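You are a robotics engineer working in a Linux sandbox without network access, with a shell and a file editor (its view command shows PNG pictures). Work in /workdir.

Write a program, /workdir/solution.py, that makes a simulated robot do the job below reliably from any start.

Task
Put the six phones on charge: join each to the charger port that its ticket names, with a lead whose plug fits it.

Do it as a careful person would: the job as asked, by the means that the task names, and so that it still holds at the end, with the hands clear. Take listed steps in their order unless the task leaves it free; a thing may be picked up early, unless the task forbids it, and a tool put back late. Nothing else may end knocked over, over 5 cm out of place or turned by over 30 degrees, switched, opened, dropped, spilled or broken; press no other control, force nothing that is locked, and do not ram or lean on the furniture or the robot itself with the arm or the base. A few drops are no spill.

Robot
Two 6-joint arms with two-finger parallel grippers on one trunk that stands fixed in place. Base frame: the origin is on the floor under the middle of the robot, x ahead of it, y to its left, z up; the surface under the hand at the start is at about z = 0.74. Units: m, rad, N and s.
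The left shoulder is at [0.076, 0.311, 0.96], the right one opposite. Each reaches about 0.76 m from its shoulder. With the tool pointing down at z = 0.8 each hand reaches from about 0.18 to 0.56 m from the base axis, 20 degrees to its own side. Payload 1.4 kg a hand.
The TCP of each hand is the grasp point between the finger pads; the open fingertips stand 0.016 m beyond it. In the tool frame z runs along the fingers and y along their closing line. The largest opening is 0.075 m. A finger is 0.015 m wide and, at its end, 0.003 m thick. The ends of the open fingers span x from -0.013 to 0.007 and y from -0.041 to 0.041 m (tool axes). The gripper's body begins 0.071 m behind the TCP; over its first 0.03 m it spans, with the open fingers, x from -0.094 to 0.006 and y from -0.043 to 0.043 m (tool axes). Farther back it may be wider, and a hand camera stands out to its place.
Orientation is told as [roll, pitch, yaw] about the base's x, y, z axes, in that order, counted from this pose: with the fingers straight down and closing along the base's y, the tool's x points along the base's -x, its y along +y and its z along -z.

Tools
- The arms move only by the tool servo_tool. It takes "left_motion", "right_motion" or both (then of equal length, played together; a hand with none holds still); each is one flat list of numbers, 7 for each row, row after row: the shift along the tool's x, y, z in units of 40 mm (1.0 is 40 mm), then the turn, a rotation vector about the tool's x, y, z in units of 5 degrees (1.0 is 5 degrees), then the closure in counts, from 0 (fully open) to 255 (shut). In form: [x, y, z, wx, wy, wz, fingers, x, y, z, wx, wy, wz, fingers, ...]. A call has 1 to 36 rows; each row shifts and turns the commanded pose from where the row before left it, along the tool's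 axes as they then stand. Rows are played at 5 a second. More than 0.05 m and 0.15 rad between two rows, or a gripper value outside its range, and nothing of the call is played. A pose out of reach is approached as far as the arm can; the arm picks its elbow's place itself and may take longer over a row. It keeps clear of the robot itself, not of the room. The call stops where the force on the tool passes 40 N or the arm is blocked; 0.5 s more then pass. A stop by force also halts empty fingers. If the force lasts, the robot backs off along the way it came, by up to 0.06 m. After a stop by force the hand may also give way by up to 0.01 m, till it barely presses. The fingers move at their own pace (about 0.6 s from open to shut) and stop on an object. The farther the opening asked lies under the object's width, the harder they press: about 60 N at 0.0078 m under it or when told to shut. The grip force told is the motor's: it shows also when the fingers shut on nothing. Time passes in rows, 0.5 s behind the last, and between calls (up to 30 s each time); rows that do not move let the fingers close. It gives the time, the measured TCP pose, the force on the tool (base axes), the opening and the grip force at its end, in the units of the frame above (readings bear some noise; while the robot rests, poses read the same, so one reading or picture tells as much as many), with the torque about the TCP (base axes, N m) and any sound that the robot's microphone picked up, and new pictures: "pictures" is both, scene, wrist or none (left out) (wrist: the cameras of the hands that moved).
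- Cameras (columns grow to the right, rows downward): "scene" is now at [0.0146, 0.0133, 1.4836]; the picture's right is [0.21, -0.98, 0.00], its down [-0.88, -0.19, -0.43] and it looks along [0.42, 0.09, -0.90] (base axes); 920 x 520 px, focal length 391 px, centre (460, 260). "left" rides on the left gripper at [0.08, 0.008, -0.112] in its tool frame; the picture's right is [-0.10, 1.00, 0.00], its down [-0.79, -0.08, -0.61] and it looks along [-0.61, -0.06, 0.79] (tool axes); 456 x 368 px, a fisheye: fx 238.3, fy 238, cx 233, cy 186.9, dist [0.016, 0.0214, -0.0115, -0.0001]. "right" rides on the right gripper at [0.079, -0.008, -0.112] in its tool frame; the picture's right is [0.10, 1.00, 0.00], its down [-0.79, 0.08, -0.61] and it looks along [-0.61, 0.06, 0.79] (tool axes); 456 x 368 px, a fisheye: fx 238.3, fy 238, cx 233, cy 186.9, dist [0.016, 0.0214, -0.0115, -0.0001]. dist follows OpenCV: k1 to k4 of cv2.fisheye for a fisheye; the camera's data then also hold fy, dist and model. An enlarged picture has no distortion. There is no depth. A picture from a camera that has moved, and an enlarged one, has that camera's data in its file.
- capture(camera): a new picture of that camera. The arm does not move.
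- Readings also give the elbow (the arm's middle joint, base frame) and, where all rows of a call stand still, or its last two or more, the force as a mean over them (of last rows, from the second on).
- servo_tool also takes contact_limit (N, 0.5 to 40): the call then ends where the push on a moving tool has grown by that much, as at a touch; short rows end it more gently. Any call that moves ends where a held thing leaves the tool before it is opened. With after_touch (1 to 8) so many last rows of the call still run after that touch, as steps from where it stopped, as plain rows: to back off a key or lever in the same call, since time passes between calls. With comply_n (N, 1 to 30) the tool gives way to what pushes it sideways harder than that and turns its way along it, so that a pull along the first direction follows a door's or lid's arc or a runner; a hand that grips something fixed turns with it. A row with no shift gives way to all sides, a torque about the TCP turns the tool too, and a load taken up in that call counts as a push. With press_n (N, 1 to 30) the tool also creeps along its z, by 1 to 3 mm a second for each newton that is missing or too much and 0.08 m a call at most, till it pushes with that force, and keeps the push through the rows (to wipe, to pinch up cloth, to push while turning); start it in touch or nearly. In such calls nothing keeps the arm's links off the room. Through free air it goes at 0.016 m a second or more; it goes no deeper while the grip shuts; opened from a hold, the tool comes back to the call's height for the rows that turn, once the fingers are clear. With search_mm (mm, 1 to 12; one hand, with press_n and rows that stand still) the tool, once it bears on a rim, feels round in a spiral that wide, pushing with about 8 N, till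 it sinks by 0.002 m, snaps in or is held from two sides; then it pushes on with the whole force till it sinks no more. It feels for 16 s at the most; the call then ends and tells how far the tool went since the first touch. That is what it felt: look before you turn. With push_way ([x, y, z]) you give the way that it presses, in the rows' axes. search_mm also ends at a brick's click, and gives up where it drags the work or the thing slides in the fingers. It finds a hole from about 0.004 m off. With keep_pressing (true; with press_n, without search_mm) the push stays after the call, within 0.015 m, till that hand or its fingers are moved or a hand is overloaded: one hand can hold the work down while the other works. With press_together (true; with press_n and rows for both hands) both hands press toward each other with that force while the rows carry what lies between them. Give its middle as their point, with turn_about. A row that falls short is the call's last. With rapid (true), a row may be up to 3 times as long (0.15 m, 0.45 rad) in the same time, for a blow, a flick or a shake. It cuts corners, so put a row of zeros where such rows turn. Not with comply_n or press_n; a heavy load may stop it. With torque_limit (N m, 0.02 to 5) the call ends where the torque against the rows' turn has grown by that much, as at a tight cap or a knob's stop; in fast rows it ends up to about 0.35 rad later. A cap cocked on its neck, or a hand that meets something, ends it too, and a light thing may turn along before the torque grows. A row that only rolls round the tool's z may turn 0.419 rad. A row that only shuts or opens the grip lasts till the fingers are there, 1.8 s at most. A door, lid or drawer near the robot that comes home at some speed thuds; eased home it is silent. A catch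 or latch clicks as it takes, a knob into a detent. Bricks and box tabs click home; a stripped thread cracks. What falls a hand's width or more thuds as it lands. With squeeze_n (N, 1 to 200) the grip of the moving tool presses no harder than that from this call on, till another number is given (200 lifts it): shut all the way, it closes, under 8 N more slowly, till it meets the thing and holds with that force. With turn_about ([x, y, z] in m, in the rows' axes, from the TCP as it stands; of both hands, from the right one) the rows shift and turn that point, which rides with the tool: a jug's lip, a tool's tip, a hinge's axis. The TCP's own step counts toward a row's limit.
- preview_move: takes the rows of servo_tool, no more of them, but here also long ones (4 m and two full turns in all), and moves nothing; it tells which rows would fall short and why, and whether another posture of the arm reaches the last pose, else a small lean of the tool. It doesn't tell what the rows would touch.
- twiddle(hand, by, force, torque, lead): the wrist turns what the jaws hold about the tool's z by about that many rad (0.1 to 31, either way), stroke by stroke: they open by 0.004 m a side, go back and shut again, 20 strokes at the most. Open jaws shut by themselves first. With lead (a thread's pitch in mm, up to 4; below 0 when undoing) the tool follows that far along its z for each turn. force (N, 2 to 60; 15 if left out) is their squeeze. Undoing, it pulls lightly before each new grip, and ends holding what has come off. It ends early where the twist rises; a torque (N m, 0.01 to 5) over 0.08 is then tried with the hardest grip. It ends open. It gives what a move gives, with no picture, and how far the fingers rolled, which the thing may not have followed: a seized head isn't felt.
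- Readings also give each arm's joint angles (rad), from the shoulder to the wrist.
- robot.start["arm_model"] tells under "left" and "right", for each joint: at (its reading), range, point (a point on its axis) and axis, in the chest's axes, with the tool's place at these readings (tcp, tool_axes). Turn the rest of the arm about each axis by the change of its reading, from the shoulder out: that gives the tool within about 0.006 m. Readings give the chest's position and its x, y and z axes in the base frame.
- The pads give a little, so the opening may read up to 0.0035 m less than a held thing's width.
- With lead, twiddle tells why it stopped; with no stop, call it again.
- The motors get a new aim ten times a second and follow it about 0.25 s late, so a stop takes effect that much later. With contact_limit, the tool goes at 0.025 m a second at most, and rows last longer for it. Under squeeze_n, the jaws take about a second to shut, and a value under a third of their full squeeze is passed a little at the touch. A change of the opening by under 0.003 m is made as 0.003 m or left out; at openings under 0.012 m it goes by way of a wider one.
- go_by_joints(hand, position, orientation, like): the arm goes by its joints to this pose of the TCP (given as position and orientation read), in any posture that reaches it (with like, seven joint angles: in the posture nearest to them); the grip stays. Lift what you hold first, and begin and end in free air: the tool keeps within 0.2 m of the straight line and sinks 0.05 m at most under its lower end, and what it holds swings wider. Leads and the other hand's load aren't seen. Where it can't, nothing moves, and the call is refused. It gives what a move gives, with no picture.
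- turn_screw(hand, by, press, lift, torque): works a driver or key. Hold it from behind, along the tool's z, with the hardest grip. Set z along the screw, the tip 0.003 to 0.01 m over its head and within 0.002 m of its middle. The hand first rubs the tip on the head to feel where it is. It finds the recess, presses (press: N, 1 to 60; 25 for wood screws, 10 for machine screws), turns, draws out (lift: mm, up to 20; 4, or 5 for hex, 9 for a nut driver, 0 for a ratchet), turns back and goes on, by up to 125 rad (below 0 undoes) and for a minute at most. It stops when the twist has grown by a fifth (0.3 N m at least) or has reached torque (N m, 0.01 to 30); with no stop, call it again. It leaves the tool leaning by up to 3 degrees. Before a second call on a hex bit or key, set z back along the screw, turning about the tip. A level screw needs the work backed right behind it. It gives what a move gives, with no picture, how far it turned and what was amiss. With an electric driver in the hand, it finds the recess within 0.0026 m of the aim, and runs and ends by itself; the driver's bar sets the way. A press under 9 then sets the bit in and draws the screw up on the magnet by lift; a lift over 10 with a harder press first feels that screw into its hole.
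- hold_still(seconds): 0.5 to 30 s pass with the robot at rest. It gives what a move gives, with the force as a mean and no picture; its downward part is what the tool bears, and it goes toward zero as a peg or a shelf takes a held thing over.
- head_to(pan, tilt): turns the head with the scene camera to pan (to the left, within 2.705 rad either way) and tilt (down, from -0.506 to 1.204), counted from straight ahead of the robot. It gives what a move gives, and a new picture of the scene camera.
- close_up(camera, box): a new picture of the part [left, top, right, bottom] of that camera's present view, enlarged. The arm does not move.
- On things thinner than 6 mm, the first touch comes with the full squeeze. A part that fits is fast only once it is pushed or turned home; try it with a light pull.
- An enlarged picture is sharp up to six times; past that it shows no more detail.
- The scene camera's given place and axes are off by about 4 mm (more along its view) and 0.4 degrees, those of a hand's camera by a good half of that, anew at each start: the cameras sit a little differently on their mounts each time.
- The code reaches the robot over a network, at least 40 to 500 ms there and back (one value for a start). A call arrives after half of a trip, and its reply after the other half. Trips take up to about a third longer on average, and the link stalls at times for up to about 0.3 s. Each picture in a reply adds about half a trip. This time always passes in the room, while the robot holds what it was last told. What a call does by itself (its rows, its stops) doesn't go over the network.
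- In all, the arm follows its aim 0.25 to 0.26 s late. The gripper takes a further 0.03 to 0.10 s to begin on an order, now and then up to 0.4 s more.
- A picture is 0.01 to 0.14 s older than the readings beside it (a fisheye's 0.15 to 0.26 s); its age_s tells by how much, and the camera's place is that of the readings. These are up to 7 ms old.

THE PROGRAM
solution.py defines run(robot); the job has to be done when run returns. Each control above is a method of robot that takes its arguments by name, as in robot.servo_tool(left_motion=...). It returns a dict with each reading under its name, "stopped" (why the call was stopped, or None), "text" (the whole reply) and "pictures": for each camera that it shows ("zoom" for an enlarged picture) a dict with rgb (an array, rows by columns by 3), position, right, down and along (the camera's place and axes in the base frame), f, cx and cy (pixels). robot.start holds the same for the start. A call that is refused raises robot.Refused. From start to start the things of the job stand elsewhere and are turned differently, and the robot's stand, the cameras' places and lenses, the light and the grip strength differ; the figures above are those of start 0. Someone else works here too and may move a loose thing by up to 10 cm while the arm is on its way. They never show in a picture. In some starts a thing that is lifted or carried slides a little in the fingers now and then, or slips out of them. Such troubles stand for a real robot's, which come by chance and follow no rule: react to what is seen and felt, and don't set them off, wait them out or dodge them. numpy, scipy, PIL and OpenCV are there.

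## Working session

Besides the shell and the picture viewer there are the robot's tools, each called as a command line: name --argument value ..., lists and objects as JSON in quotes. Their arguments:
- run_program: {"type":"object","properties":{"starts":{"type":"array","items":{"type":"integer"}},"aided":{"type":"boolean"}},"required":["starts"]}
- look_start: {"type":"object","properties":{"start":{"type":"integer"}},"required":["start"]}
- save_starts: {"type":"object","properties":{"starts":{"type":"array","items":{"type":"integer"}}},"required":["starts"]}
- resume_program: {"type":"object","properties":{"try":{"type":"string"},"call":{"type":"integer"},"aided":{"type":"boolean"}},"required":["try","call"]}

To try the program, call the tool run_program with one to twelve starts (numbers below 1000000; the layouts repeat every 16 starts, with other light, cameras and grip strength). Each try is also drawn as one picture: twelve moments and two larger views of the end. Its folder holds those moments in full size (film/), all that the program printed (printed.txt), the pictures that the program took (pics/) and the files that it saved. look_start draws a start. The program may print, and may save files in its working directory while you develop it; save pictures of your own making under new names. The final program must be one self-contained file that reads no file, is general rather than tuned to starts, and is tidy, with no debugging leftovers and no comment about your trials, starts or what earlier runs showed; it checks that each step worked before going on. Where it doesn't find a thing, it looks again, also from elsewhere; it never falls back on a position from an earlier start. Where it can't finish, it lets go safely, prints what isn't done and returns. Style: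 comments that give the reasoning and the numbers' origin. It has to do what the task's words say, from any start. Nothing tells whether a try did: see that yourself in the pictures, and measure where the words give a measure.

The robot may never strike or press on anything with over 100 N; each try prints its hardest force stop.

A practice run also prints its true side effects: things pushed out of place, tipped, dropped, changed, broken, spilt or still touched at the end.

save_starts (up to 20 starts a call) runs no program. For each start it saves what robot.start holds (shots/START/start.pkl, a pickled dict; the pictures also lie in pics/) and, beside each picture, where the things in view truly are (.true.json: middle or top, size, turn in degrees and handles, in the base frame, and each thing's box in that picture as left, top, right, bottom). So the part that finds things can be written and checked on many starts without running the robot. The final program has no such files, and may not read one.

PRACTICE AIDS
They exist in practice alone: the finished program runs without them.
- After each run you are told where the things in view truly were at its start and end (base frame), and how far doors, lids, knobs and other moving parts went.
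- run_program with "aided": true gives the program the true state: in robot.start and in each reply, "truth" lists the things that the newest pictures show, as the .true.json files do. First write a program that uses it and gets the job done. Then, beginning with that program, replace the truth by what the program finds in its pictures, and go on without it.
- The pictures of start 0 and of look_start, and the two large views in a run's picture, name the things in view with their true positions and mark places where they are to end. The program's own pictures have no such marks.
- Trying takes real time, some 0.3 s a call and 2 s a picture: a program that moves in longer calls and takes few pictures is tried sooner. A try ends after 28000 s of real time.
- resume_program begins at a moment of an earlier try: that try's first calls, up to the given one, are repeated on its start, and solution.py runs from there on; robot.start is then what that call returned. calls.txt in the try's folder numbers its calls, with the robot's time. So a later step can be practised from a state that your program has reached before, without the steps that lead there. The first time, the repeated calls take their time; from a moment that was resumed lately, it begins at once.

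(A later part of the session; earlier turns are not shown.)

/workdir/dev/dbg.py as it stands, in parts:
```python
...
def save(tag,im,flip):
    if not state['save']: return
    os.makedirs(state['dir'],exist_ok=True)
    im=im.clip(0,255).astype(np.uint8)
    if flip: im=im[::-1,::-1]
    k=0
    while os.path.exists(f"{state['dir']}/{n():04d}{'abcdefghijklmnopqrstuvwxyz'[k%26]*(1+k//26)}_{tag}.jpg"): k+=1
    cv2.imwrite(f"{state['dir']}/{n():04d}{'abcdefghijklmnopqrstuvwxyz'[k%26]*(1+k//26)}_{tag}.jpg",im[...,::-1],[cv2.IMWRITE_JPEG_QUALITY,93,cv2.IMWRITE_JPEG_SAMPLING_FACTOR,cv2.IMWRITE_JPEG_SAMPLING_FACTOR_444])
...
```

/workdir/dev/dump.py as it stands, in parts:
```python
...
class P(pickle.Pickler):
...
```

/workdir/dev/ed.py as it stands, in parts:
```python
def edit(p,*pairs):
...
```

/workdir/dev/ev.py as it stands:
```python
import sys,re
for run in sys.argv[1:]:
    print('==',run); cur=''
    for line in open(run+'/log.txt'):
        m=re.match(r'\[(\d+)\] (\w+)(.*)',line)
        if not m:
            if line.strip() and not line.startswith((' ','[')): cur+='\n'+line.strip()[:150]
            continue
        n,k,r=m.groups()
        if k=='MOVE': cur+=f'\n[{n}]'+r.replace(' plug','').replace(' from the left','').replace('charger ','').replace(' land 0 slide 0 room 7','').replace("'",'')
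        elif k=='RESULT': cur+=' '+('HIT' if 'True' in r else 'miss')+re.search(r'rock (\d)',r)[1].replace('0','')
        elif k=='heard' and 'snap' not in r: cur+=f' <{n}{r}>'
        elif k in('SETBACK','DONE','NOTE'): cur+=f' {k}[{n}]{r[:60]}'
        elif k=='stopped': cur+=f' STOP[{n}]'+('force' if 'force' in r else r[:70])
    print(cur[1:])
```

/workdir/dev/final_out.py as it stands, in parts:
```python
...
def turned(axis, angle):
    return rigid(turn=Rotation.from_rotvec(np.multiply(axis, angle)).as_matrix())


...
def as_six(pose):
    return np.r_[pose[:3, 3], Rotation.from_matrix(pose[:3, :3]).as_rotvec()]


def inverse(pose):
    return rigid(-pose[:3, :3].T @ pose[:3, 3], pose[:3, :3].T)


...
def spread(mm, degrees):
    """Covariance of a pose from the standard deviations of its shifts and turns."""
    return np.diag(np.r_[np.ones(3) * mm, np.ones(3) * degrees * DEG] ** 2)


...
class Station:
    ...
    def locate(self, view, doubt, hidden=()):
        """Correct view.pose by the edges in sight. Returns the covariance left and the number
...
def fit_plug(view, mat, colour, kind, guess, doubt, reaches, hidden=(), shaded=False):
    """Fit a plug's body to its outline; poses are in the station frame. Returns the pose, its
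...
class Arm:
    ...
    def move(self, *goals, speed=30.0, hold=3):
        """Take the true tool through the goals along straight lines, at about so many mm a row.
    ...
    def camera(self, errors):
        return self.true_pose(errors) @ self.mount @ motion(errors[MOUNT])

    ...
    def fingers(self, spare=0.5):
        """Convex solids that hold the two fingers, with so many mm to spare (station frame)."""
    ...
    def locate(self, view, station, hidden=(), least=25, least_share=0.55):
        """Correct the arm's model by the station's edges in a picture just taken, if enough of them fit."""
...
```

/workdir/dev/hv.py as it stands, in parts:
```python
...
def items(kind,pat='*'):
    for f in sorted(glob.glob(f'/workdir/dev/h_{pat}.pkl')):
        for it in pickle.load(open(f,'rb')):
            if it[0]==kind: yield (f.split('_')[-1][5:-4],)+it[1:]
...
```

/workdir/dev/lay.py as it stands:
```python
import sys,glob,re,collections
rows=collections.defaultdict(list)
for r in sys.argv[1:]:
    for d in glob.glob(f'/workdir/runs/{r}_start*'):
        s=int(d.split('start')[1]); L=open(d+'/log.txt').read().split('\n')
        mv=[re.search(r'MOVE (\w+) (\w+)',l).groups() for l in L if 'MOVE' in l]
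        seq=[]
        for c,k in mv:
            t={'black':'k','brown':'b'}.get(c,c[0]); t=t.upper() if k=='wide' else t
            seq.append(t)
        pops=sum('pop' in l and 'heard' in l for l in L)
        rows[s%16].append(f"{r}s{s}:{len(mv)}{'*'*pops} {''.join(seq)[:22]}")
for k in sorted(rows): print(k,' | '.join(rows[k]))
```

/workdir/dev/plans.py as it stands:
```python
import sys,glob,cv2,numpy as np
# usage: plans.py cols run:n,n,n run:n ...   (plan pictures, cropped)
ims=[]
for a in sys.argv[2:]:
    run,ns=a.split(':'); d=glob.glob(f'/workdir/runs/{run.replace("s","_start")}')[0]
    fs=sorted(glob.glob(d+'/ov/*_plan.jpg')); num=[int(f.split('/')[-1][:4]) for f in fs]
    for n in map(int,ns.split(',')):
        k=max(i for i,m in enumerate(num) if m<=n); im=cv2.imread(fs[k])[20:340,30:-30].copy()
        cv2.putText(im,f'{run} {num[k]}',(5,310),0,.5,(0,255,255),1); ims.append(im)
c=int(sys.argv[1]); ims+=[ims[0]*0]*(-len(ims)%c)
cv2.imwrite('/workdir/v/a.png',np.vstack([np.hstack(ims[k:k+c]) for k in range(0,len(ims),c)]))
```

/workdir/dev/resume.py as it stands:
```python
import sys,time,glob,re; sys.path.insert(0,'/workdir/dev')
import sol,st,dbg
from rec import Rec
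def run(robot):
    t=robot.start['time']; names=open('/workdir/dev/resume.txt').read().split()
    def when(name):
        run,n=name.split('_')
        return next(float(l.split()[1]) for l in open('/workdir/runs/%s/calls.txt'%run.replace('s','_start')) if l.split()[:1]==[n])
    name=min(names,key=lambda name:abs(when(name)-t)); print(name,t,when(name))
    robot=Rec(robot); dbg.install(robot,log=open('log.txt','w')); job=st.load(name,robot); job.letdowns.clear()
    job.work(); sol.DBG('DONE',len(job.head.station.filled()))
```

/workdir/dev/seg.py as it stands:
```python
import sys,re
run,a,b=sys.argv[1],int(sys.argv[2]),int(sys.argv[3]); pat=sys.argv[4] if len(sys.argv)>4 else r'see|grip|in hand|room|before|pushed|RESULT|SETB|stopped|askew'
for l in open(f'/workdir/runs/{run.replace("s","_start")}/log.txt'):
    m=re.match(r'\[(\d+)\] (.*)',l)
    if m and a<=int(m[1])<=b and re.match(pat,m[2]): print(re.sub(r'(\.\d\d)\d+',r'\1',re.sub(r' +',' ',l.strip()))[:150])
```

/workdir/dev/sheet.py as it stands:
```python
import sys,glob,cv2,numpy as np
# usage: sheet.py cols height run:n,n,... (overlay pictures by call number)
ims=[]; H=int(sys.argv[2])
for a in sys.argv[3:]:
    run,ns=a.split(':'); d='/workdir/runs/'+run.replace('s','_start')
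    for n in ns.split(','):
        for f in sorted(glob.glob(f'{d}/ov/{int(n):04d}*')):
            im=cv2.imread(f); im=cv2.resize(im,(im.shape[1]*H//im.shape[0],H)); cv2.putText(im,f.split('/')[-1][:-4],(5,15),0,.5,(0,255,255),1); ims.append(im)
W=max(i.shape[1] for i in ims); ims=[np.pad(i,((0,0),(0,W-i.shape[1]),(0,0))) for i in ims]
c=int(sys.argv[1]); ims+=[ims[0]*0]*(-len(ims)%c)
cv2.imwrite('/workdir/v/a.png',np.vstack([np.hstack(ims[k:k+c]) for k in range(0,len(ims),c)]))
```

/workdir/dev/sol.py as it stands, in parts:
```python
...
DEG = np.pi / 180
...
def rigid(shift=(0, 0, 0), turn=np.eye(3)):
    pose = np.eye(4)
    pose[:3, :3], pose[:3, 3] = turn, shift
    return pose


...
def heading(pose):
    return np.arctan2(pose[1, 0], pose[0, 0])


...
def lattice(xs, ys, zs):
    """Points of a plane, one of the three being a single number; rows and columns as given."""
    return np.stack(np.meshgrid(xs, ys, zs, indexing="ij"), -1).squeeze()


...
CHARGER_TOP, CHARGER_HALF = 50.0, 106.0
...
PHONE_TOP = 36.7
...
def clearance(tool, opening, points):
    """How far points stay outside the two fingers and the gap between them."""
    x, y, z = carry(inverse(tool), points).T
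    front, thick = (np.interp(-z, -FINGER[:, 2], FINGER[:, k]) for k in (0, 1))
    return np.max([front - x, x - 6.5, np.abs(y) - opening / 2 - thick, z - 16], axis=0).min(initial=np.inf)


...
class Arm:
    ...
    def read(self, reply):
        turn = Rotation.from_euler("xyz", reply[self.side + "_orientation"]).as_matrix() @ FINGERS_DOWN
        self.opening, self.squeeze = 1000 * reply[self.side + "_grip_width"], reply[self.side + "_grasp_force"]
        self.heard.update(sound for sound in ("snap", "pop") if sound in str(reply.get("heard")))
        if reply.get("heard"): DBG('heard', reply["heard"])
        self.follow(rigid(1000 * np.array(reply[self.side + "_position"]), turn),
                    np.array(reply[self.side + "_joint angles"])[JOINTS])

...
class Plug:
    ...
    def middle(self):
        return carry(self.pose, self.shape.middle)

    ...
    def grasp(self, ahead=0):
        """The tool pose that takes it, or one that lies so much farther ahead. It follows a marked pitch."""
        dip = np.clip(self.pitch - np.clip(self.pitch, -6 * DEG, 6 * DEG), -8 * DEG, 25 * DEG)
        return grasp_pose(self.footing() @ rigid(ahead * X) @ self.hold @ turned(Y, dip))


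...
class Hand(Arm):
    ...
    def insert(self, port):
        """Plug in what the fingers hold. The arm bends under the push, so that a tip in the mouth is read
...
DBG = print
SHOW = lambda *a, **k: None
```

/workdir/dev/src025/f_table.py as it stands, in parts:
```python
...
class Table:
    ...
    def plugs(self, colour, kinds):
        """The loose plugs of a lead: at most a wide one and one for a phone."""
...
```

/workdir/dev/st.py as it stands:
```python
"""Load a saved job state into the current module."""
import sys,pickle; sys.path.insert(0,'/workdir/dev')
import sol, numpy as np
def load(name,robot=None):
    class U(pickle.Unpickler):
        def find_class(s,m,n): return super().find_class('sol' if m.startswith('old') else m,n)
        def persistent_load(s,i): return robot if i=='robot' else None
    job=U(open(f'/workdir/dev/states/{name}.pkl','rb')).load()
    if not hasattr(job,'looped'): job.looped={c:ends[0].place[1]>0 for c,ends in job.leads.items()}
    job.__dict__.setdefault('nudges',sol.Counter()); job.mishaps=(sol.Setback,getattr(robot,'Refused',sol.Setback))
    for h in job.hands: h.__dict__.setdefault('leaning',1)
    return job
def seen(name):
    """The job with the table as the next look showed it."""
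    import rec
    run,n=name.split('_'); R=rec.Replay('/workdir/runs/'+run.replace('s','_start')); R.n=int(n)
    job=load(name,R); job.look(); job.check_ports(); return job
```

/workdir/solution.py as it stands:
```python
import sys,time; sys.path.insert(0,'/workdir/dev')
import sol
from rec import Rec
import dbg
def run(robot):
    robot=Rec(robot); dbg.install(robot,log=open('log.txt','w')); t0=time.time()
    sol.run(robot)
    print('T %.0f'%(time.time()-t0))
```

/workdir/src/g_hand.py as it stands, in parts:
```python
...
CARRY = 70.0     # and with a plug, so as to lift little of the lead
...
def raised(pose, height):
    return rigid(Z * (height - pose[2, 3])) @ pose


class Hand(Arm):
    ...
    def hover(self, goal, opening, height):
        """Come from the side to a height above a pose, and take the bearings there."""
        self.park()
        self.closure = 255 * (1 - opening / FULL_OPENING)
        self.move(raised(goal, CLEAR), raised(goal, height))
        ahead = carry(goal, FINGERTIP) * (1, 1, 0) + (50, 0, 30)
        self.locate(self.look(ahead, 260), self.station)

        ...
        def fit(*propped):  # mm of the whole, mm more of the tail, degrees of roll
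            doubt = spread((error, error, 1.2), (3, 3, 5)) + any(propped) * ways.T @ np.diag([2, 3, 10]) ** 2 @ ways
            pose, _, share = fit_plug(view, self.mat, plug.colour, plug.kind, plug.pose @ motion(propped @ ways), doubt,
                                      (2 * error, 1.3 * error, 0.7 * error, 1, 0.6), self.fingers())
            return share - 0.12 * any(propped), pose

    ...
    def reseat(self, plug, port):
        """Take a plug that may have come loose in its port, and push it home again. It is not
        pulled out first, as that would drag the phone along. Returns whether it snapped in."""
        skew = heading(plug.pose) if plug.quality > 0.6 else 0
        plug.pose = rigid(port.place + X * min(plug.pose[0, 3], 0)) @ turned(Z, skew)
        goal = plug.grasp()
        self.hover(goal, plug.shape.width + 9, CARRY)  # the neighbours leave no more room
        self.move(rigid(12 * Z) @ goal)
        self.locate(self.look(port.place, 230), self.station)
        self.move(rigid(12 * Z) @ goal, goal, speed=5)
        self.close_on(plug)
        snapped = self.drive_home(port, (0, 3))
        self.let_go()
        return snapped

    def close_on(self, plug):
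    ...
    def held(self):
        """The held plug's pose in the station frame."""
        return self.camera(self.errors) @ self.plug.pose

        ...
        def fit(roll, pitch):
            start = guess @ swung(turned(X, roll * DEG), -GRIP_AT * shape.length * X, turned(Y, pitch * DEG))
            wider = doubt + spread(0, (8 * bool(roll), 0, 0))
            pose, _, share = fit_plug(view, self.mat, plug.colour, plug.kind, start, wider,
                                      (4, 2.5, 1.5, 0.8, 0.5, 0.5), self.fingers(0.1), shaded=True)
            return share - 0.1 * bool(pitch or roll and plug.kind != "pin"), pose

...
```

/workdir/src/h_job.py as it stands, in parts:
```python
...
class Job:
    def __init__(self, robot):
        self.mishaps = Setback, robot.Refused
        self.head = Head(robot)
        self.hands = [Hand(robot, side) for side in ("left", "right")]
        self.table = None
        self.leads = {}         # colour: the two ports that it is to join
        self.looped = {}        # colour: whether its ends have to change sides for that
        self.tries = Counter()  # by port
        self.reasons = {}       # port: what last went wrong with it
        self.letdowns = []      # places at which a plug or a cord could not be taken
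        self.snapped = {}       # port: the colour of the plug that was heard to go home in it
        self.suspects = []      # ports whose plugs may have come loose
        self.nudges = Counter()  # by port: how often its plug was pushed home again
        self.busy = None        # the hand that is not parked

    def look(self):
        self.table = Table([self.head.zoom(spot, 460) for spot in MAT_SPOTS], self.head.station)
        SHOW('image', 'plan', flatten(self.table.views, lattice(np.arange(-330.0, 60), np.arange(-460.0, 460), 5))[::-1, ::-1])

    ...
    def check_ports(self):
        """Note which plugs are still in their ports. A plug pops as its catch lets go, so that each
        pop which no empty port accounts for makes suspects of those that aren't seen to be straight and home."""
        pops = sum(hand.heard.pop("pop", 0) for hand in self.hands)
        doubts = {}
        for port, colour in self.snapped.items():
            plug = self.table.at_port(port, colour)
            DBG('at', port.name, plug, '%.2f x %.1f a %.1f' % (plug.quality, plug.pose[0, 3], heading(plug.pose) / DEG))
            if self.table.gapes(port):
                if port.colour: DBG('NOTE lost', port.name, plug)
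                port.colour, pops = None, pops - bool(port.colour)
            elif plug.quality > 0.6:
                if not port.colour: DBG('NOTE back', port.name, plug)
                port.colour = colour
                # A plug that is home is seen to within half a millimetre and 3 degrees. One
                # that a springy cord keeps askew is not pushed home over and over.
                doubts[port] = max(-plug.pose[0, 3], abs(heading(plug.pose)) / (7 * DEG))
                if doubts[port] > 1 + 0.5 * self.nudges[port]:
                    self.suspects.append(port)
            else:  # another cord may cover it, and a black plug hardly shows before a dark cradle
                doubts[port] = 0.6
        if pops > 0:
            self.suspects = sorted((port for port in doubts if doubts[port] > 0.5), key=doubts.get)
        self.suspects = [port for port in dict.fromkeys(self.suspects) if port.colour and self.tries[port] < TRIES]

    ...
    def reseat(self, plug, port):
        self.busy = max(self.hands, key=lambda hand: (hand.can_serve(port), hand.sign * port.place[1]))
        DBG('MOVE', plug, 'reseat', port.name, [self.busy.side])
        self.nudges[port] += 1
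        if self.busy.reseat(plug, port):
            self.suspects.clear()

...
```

```bash
cd /workdir; python3 dev/lay.py 055; python3 - <<'EOF'
import re,glob
# histories of plugs that were reseated or ended askew
for d in sorted(glob.glob('runs/04[89]_start*')+glob.glob('runs/05[45]_start*')):
    L=open(d+'/log.txt').read().split('\n'); H={}
    for l in L:
        m=re.match(r'\[(\d+)\] at (charger port \d|phone \d).* (\w+ \w+) plug ([\d.]+) x (\S+) a (\S+)',l)
        if m: H.setdefault(m[3],[]).append((float(m[5]),float(m[6]),float(m[4])))
        m=re.match(r'\[(\d+)\] MOVE (\w+ \w+) plug reseat',l)
        if m: H[m[2]].append('R')
    for k,h in H.items():
        last=h[-1]
        if 'R' in h or (last!='R' and last[2]>.6 and (last[0]<-.3 or abs(last[1])>3.5)):
            keep=[e for i,e in enumerate(h) if e=='R' or i==len(h)-1 or h[i+1]=='R' or h[i-1]=='R']
            print(d[5:].replace('_start','s'),k,' '.join('R' if e=='R' else '%.1f/%.0f'%e[:2] for e in keep))
EOF
```

```text
1 055s177:12 wWPptkTKYbyB
3 055s195:14 WBwYybbPTktppK
5 055s213:13 tpWBwPTYybKkk | 055s181:13 tpWBwPTYybKkk | 055s197:13 tpWBwPTYybKkk
6 055s182:13 pWBbwTTkKtPYy
7 055s215:27* wtPWWWppTYKkbyBBbbBYYY | 055s231:16 WwYytPpkKTBbbBbw | 055s199:17 wWYyTkPtpKbbbBBBB
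11 055s187:12 WBwbYyPpTKkt
14 055s190:15 tPpTwWWWybYBKkk
15 055s191:21 wpPPWBYbyTKkttttttttt
049s143 pink small -1.1/5 R -0.2/0
054s166 black wide -2.9/-19 R 0.4/-0 0.4/0
054s167 brown wide -1.9/16 R 0.5/0 0.4/1
054s175 pink small -0.2/-7 R 0.7/0 0.2/1
054s175 black wide -0.0/-11 R 0.6/-0 0.4/-1
054s179 white wide -1.0/10 R 0.3/-0 -1.3/6
054s183 white wide -0.4/-2
055s182 brown pin -0.4/-1
055s195 white wide -0.6/5
055s215 pink wide -0.7/-3
055s215 yellow wide -1.6/-3 R -2.1/-2 R -3.1/2 R -1.2/-0 -0.9/9
055s231 white small -1.1/12 R 0.6/-0
055s231 black wide -0.0/-4
```

```bash
cd /workdir && python3 dev/ev.py runs/055_start215 | sed -E 's/STOP\[[0-9]+\]: stopped in row [0-9]+ \((left|right) hand\): /STOP /g; s/ +/ /g' | cut -c1-150 | tail -19;  python3 dev/ev.py runs/055_start191 | sed -E 's/STOP\[[0-9]+\]: stopped in row [0-9]+ \((left|right) hand\): /STOP /g; s/ +/ /g' | cut -c1-170 | tail -11; grep -E "pushed|RESULT|grip|in hand" runs/055_start215/log.txt | tail -16 | cut -c1-100
```

```text
[297] teal wide [-217. -49.] -134 port 2 [l] q1.46 land 0 slide 15 room 7 HIT
[335] yellow wide [ -87. -225.] -22 port 5 [r] q1.50 HIT
[370] black wide [-131. 310.] 27 port 4 [l] q1.46 HIT
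[406] black pin [-111. 262.] 68 phone 2 [l] q1.48 STOP the arm was blocked; the commanded po HIT3
[441] brown pin [-115. -107.] 151 phone 6 [r] q0.55 land 9 slide 14 room 7 HOLD0/-28 SETBACK[453] the fingers closed on something else than the brown 
[461] yellow small [ -99. -268.] -33 phone 5 [r] q1.49 HIT
[500] brown wide [ -76. -137.] -44 port 3 [l, r] q1.10 land 0 slide 34 room -2 NOTE[500] tow right [-116. -100.] [-59. -54.] 8 STOP the held thing lef
[516] brown wide [-116. -176.] -42 port 3 [l, r] q1.36 land -21 slide 0 room 7 HIT NOTE[562] again right (array([-67., -95.]), -98, 0.98) (array([-134
[571] brown pin [-67. -95.] -98 phone 6 [l, r] q0.98 land 0 slide 36 room -2 HOLD0/28 NOTE[571] tow right [-176. -85.] [-51. -62.] -13 NOTE[578] tow g
[587] brown pin [ -56. -104.] -42 phone 6 [l, r] q1.49 land 9 slide 0 room 7 HIT
[623] brown wide [-62. -47.] 74 port 3 [r] q1.40 land 0 slide 34 room -2 NOTE[630] propped 4.6 SETBACK[632] the fingers closed on something else than 
[639] yellow wide reseat port 5 [right] SETBACK[646] the fingers closed on something else than the yellow wide p
[653] yellow wide reseat port 5 [right] SETBACK[660] the fingers closed on something else than the yellow wide p
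[667] yellow wide reseat port 5 [right] miss3
[686] brown wide [-62. -43.] 82 port 3 [r] q1.28 land 0 slide 3 room -2 NOTE[686] tow right [-68. -93.] [-10. -79.] -4 NOTE[693] tow grip 2.8 4.4
[702] brown wide [-82. -96.] 84 port 3 [r] q1.39 land -3 slide 37 room -2 NOTE[702] tow right [-146. -172.] [-72. -35.] -1 NOTE[709] tow grip 3.1 6.9
[718] brown wide [-103. -147.] 23 port 3 [r] q1.15 land 0 slide 35 room -2 SETBACK[734] the arm was held back
[741] brown wide [-106. -145.] 21 port 3 [r] q1.08 land -42 slide 59 room 7 NOTE[741] tow right [-147. -165.] [-40. -21.] 19 DANGLE NOTE[748] tow grip
[757] brown wide [-148. -159.] 13 port 3 [l, r] q1.50 land 0 slide 13 room 7 HIT DONE[792] 12
[423] black wide [-48. 320.] -4 port 4 [l] q1.48 land 0 slide 15 room 7 HIT
[459] black pin [-57. 257.] 57 phone 2 [l] q1.47 HIT
[495] teal small [-69. 164.] 48 phone 1 [l] q1.20 land 0 slide 29 room -2 NOTE[495] tow left [-145. 77.] [-45. 6.] -3 NOTE[502] tow grip 3.0 4.7
[511] teal small [-85. 161.] 47 phone 1 [l] q1.21 land 3 slide 26 room -2 NOTE[511] tow left [-146. 83.] [-37. -25.] 1 NOTE[518] tow grip 2.6 3.7
[527] teal small [-107. 147.] 64 phone 1 [l, r] q1.47 land 0 slide 29 room -2 SETBACK[542] a cord is caught on the teal small plug
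[549] teal small [-105. 154.] 69 phone 1 [l, r] q1.05 land 0 slide 29 room -2 NOTE[549] tow left [-142. 61.] [-76. 25.] -12 NOTE[556] tow grip 2.0 0.1 SETBACK[557] the fi
[573] teal small [-102. 155.] 68 phone 1 [l, r] q1.16 land 0 slide 29 room -2 NOTE[573] tow left [-193. 35.] [-13. 43.] -10 NOTE[580] tow grip 3.0 6.1
[589] teal small [-100. 156.] 70 phone 1 [l, r] q1.05 land 0 slide 29 room -2 SETBACK[604] a cord is caught on the teal small plug
[611] teal small [-99. 157.] 70 phone 1 [l] q1.04 land 3 slide 25 room -2 NOTE[611] tow left [-180. 33.] [-40. -21.] -5 DANGLE NOTE[618] tow grip 2.6 3.7 NOTE[636] again 
[645] teal small [-108. 121.] 59 phone 1 [l, r] q1.32 land 0 slide 26 room -2 NOTE[645] tow left [-145. 65.] [-79. -9.] -4 NOTE[652] tow grip 2.6 6.9
[661] teal small [-156. 92.] 75 phone 1 [l, r] q1.50 land -12 slide 9 room 7 HOLD0/-14 HIT DONE[702] 12
[660] grip 1.2 0.0
[674] grip 14.6 50.7
[675] pushed 21.0 0 [ 9.4  -0.5   4.07]
[676] pushed 22.0 3 [9.49 0.27 1.74]
[676] RESULT yellow wide plug rock 3 [9.49 0.27 1.74] False
[693] NOTE tow grip 2.8 4.4
[709] NOTE tow grip 3.1 6.9
[728] grip 14.9 50.5
[729] in hand share 0.90 [ 0.66 -0.24 -0.41 -0.59 -4.79 -0.08] first 0.90
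[748] NOTE tow grip 3.1 6.5
[767] grip 14.9 51.0
[768] in hand share 0.73 [ 1.6  -0.19 -0.39 -0.03 -1.86  0.18] first 0.73
[770] in hand share 0.74 [ 1.   -0.   -0.18 -0.68 -0.49 -0.03] first 0.74
[774] in hand share 0.59 [ 0.98  0.06 -0.29  0.02 -0.53  0.04] first 0.59
[782] pushed 21.0 0 [12.12 -0.66  0.24]
[782] RESULT brown wide plug rock 0 [12.12 -0.66  0.24] True
```

```bash
cd /workdir && python3 dev/plans.py 2 055s215:623,639,686,792 055s191:345,423,495,589; python3 dev/seg.py 055s215 623 686 'yellow wide|heard|grip|locate' | cut -c1-120
```

```text
[626] locate right at [-61. -56. 55.] n 99 share 0.82 d [ 1.5 -0.59 0.32] [ 0.02 -0.19 -0.29] sig [1.16 1.12 1.14]
[632] grip 2.5 1.0
[642] locate right at [-23. -48. 74.] n 173 share 1.00 d [-0.15 -0.43 0.11] [-0.12 0.03 0.05] sig [1.07 1.19 1.24]
[644] locate right at [-21. -49. 58.] n 162 share 1.00 d [-0.11 -0.3 -0.01] [-0.05 0.04 0.01] sig [0.92 0.78 1.21]
[646] grip 2.8 1.0
[656] locate right at [-22. -50. 74.] n 173 share 1.00 d [ 0.49 -1.05 0.12] [-0.12 -0.02 -0.04] sig [1.06 1.19 1.24]
[658] locate right at [-21. -50. 58.] n 162 share 1.00 d [ 0.31 -0.63 -0.1 ] [-0.04 0.01 -0.06] sig [0.96 0.92 1.2 ]
[660] grip 1.2 0.0
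[670] locate right at [-24. -50. 73.] n 178 share 0.99 d [-0.05 -0.71 0.05] [-0.13 0.03 -0.01] sig [1.06 1.18 1.22]
[672] locate right at [-22. -50. 58.] n 169 share 1.00 d [-0.06 -0.05 0.3 ] [-0.02 0.02 0.05] sig [0.89 0.72 1.19]
[674] grip 14.6 50.7
```

View /workdir/v/a.png

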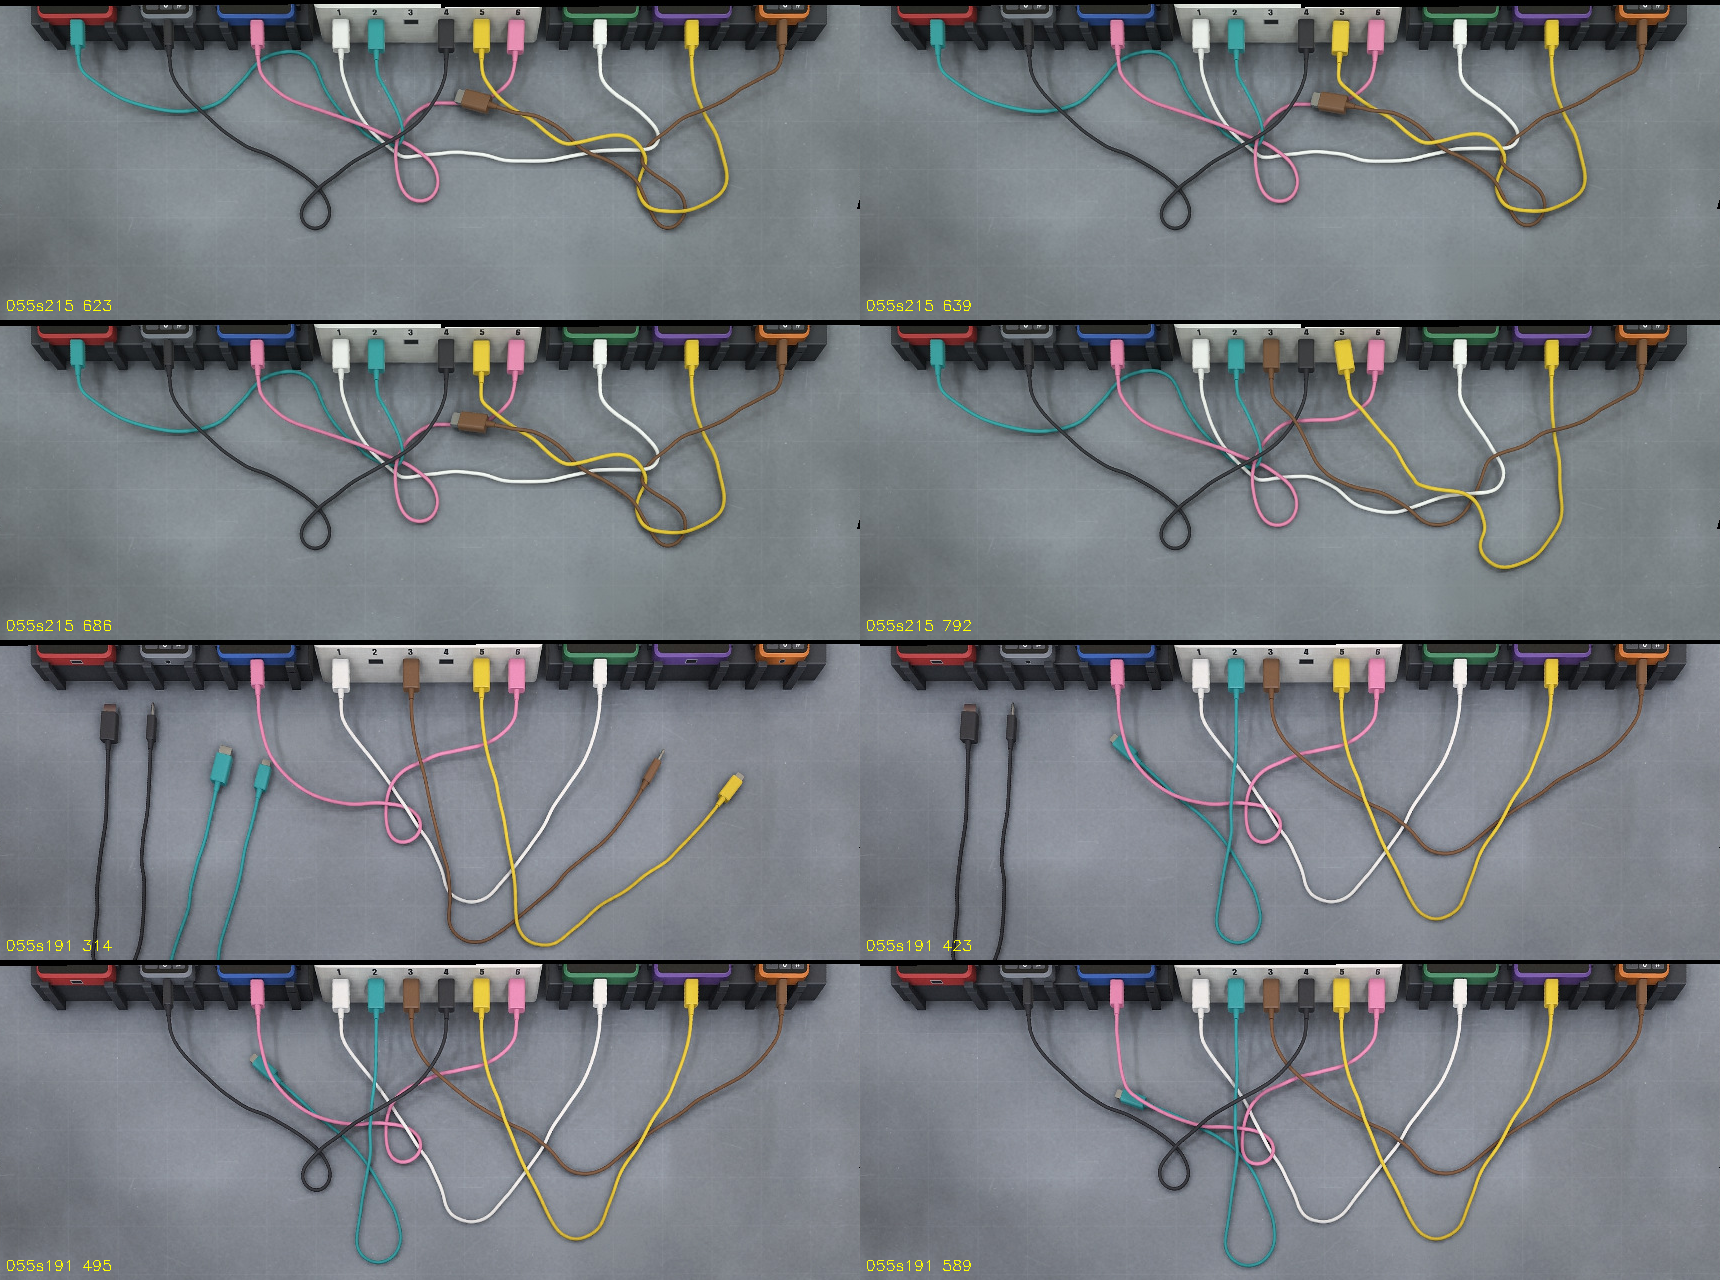

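```bash
cd /workdir && cp -r src src_055 && (python3 dev/dump.py sol runs/055_start215 & python3 dev/dump.py sol runs/055_start195; wait) 2>&1 | tail -3; ls dev/states | grep -E "055s(215|195)" | tr '\n' ' '; cat > dev/creep.py <<'EOF'
import sys,re,glob; sys.path.insert(0,'/workdir/dev')
from sol import *
import st
rows={}
for k in range(16):
    job=st.load('first%d'%k); P={(p.colour,p.kind):(p,port) for port,p in job.plugs.items()}
    for d in glob.glob('runs/04[89]_start*')+glob.glob('runs/05[45]_start*'):
        if int(d.split('start')[1])%16!=k: continue
        seen={}
        for l in open(d+'/log.txt'):
            m=re.search(r'MOVE (\w+) (\w+) plug \[ *(\S+?)\. +(\S+?)\.\] (\S+)',l)
            if m and (m[1],m[2]) not in seen: seen[m[1],m[2]]=(float(m[3]),float(m[4]),float(m[5]))
        keys=list(seen)
        for i,key in enumerate(keys):
            o=[q for q in keys[:i] if q[0]==key[0]]
            if o:
                p,_=P[key]; q,port=P[o[0]]
                if np.linalg.norm(np.array(seen[o[0]][:2])-q.middle[:2])<8:
                    rows.setdefault((k,key),[]).append((*p.middle[:2],heading(p.pose)/DEG,port.place[1]-q.middle[1],-q.middle[0],*(np.array(seen[key])-(*p.middle[:2],heading(p.pose)/DEG))))
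R=np.array([np.median(v,0) for v in rows.values()]); np.save('dev/states/creep.npy',R)
for lo,hi in ((-400,-150),(-150,-60),(-60,60),(60,150),(150,400)):
    for a,b in ((0,70),(70,100),(100,200)):
        s=R[(R[:,3]>lo)&(R[:,3]<=hi)&(R[:,4]>a)&(R[:,4]<=b)]
        if len(s): print('dy %4d..%4d fwd %3d..%3d n%2d'%(lo,hi,a,b,len(s)),'move',np.median(s[:,5:],0).round(),'mad',np.median(abs(s[:,5:]-np.median(s[:,5:],0)),0).round())
EOF
python3 dev/creep.py
```

```text
055s195 14 547
055s215 24 792
055s195_114.pkl 055s195_155.pkl 055s195_190.pkl 055s195_229.pkl 055s195_245.pkl 055s195_286.pkl 055s195_328.pkl 055s195_364.pkl 055s195_398.pkl 055s195_43.pkl 055s195_437.pkl 055s195_464.pkl 055s195_503.pkl 055s195_543.pkl 055s195_77.pkl 055s195_devs.pkl 055s195_faces.pkl 055s195_steps.pkl 055s215_122.pkl 055s215_158.pkl 055s215_174.pkl 055s215_190.pkl 055s215_226.pkl 055s215_253.pkl 055s215_293.pkl 055s215_331.pkl 055s215_366.pkl 055s215_402.pkl 055s215_43.pkl 055s215_437.pkl 055s215_457.pkl 055s215_496.pkl 055s215_512.pkl 055s215_549.pkl 055s215_583.pkl 055s215_619.pkl 055s215_635.pkl 055s215_649.pkl 055s215_663.pkl 055s215_682.pkl 055s215_698.pkl 055s215_714.pkl 055s215_737.pkl 055s215_753.pkl 055s215_788.pkl 055s215_83.pkl 055s215_devs.pkl 055s215_faces.pkl 055s215_steps.pkl dy -400..-150 fwd   0.. 70 n11 move [ 4. -9. 42.] mad [12.  9. 21.]
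dy -400..-150 fwd  70..100 n 7 move [12. -1. 48.] mad [10.  7. 14.]
dy -400..-150 fwd 100..200 n 5 move [ 0. -6. 41.] mad [ 1.  5. 40.]
dy -150.. -60 fwd   0.. 70 n 7 move [ 0. -0.  0.] mad [0. 0. 1.]
dy -150.. -60 fwd  70..100 n 6 move [28. -0. 21.] mad [15.  4. 22.]
dy -150.. -60 fwd 100..200 n 7 move [15.  0. 13.] mad [14.  7. 28.]
dy  -60..  60 fwd   0.. 70 n 1 move [0. 0. 0.] mad [0. 0. 0.]
dy  -60..  60 fwd 100..200 n 2 move [28. 12. 11.] mad [27. 10. 19.]
dy   60.. 150 fwd   0.. 70 n 9 move [ 15.   1. -28.] mad [11.  3. 19.]
dy   60.. 150 fwd  70..100 n 7 move [ 11.   2. -20.] mad [ 9.  5. 20.]
dy   60.. 150 fwd 100..200 n 8 move [ 5. -1. -9.] mad [ 6.  1. 17.]
dy  150.. 400 fwd   0.. 70 n11 move [  0.  -1. -17.] mad [ 4.  2. 16.]
dy  150.. 400 fwd  70..100 n 9 move [  2.   1. -19.] mad [2. 2. 9.]
dy  150.. 400 fwd 100..200 n 9 move [  5.   1. -34.] mad [ 5.  2. 12.]
```

```bash
cd /workdir && python3 - <<'EOF'
import sys; sys.path.insert(0,'dev')
from sol import *
import st
job=st.load('055s215_788'); S=job.head.station
for port in (S.charger[4],S.phones[0],S.phones[1]):
    top = CHARGER_TOP if port in S.charger else PHONE_TOP
    face = lattice(0, np.arange(-20, 21) + port.place[1], top)
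    p=Plug('yellow',port.kind,rigid(port.place))
    print(port.kind,[(dz,dx,round(float(clearance(rigid((-dx,0,-dz))@p.grasp(),p.shape.width+9,face)),1)) for dz,dx in ((0,0),(3,0),(4,0),(4,1.5))])
EOF
grep -h "^\[[0-9]*\] room" runs/055_start181/log.txt | cut -c1-40 | head -12 | tr '\n' ';'; python3 dev/sheet.py 3 330 055s215:644,658,672
```

```text
wide [(0, 0, 8.5), (3, 0, 6.9), (4, 0, 6.3), (4, 1.5, 8.6)]
small [(0, 0, 12.4), (3, 0, 10.7), (4, 0, 10.2), (4, 1.5, 12.4)]
pin [(0, 0, 12.1), (3, 0, 10.5), (4, 0, 10.0), (4, 1.5, 12.2)]
[64] room 17.792657718564097 tilt 30.247;[103] room 16.877016194259316 tilt 30.59;[143] room 11.932627967974947 tilt 28.13;[179] room 10.752770581722785 tilt 30.26;[216] room 17.074627765605438 tilt 27.56;[257] room 12.071463627431504 tilt 30.03;[295] room 9.651261775727438 tilt 30.550;[331] room 11.198369880406087 tilt 30.10;[366] room 16.91728272630776 tilt 30.128;[407] room 11.019611471248957 tilt 31.14;[441] room 12.681174611801225 tilt 29.40;[493] room 15.289606500656014 tilt 29.96;
```

View /workdir/v/a.png

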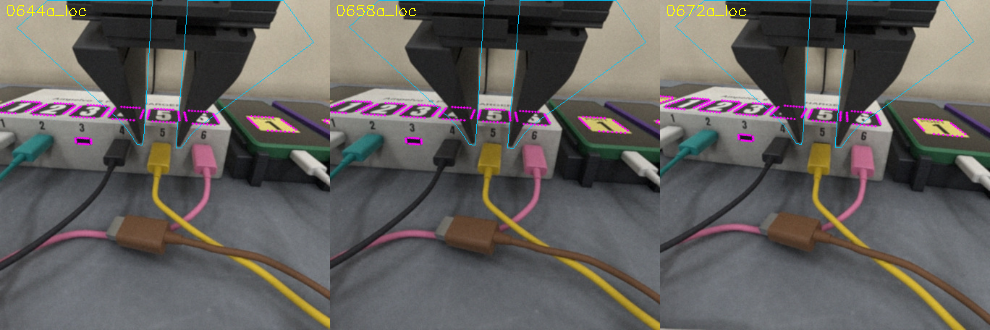

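```bash
cd /workdir && python3 - <<'EOF'
import sys; sys.path.insert(0,'dev')
from ed import edit
edit('g_hand.py',
('''        goal = plug.grasp()
        self.hover(goal, plug.shape.width + 9, CARRY)  # the neighbours leave no more room
        self.move(rigid(12 * Z) @ goal)
        self.locate(self.look(port.place, 230), self.station)
        self.move(rigid(12 * Z) @ goal, goal, speed=5)
        self.close_on(plug)
''','''        self.hover(plug.grasp(), plug.shape.width + 9, CARRY)  # the neighbours leave no more room
        self.move(rigid(12 * Z) @ plug.grasp())
        self.locate(self.look(port.place, 230), self.station)
        # What the head camera takes for a gap may be a drooping tail.
        view, doubt = self.look(plug.middle, 70), spread((1.5, 0.5, 0.5), (2, 5, 3))
        guesses = [plug.pose] + [rigid(port.place - X) @ turned(Z, skew) @ turned(Y, pitch * DEG)
                                 for pitch in (-20, -10, 10)]
        pose, _, share = max((fit_plug(view, self.mat, plug.colour, plug.kind, guess, doubt, (2, 1.3, 0.8, 0.6),
                                       self.fingers()) for guess in guesses), key=lambda fit: fit[2])
        plug.pose = pose if share > 0.7 else plug.pose
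        DBG('NOTE droop %.2f' % share, pose[:3, 3] - port.place, as_six(pose)[3:] / DEG)
        SHOW('seen', view, pose, plug)
        self.move(rigid(12 * Z) @ plug.grasp(), rigid(-2 * Z) @ plug.grasp(), speed=5)
        self.close_on(plug)
        self.plug.pose = inverse(self.camera(self.errors)) @ raised(self.held(), plug.pose[2, 3])  # the port bears it
'''))
edit('h_job.py',
('''        doubts = {}
        for port, colour in self.snapped.items():''','''        doubts, finished = {}, all(port.colour for ports in self.leads.values() for port in ports)
        for port, colour in self.snapped.items():'''),
('''                # A plug that is home is seen to within half a millimetre and 3 degrees. One
                # that a springy cord keeps askew is not pushed home over and over.''',
'''                # A plug that is home is seen to within half a millimetre and 3 degrees, which is asked of all
                # in the end. One that a springy cord keeps askew is not pushed home over and over.'''),
('''if doubts[port] > 1 + 0.5 * self.nudges[port]:''','''if doubts[port] > (0.55 if finished else 1) + 0.4 * self.nudges[port, finished]:
                    self.nudges[port, finished] += 1'''),
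('''        self.nudges[port] += 1
''',''),
('''self.nudges = Counter()  # by port: how often its plug was pushed home again''','''self.nudges = Counter()  # how often a port's plug was seen askew, before and after the last one went in'''))
EOF
python3 dev/build.py; python3 dev/final.py dev/final_out.py; sed -n '/def check_ports/,/@contextmanager/p' src/h_job.py | sed -n 4,30p; echo "055s215_635 055s215_788 055s195_543" > dev/resume.txt; cp dev/resume.py solution.py
```

```text
1874 lines
        pops = sum(hand.heard.pop("pop", 0) for hand in self.hands)
        doubts, finished = {}, all(port.colour for ports in self.leads.values() for port in ports)
        for port, colour in self.snapped.items():
            plug = self.table.at_port(port, colour)
            DBG('at', port.name, plug, '%.2f x %.1f a %.1f' % (plug.quality, plug.pose[0, 3], heading(plug.pose) / DEG))
            if self.table.gapes(port):
                if port.colour: DBG('NOTE lost', port.name, plug)
                port.colour, pops = None, pops - bool(port.colour)
            elif plug.quality > 0.6:
                if not port.colour: DBG('NOTE back', port.name, plug)
                port.colour = colour
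                # A plug that is home is seen to within half a millimetre and 3 degrees, which is asked of all
                # in the end. One that a springy cord keeps askew is not pushed home over and over.
                doubts[port] = max(-plug.pose[0, 3], abs(heading(plug.pose)) / (7 * DEG))
                if doubts[port] > (0.55 if finished else 1) + 0.4 * self.nudges[port, finished]:
                    self.nudges[port, finished] += 1
                    self.suspects.append(port)
            else:  # another cord may cover it, and a black plug hardly shows before a dark cradle
                doubts[port] = 0.6
        if pops > 0:
            self.suspects = sorted((port for port in doubts if doubts[port] > 0.5), key=doubts.get)
        self.suspects = [port for port in dict.fromkeys(self.suspects) if port.colour and self.tries[port] < TRIES]

    @contextmanager
```

```bash
cd /workdir && cat dev/resume.txt && head -c 1500 solution.py && ls runs | tail -15 && wc -l src/*.py
```

```text
055s215_635 055s215_788 055s195_543
import sys,time,glob,re; sys.path.insert(0,'/workdir/dev')
import sol,st,dbg
from rec import Rec
def run(robot):
    t=robot.start['time']; names=open('/workdir/dev/resume.txt').read().split()
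    def when(name):
        run,n=name.split('_')
        return next(float(l.split()[1]) for l in open('/workdir/runs/%s/calls.txt'%run.replace('s','_start')) if l.split()[:1]==[n])
    name=min(names,key=lambda name:abs(when(name)-t)); print(name,t,when(name))
    robot=Rec(robot); dbg.install(robot,log=open('log.txt','w')); job=st.load(name,robot); job.letdowns.clear()
    job.work(); sol.DBG('DONE',len(job.head.station.filled()))
054_start179
054_start183
054_start188
055_start177
055_start181
055_start182
055_start187
055_start190
055_start191
055_start195
055_start197
055_start199
055_start213
055_start215
055_start231
   185 src/a_geom.py
   143 src/b_station.py
   125 src/c_scene.py
   170 src/d_plugs.py
   303 src/e_arm.py
   187 src/f_table.py
   428 src/g_hand.py
   371 src/h_job.py
  1912 total
```

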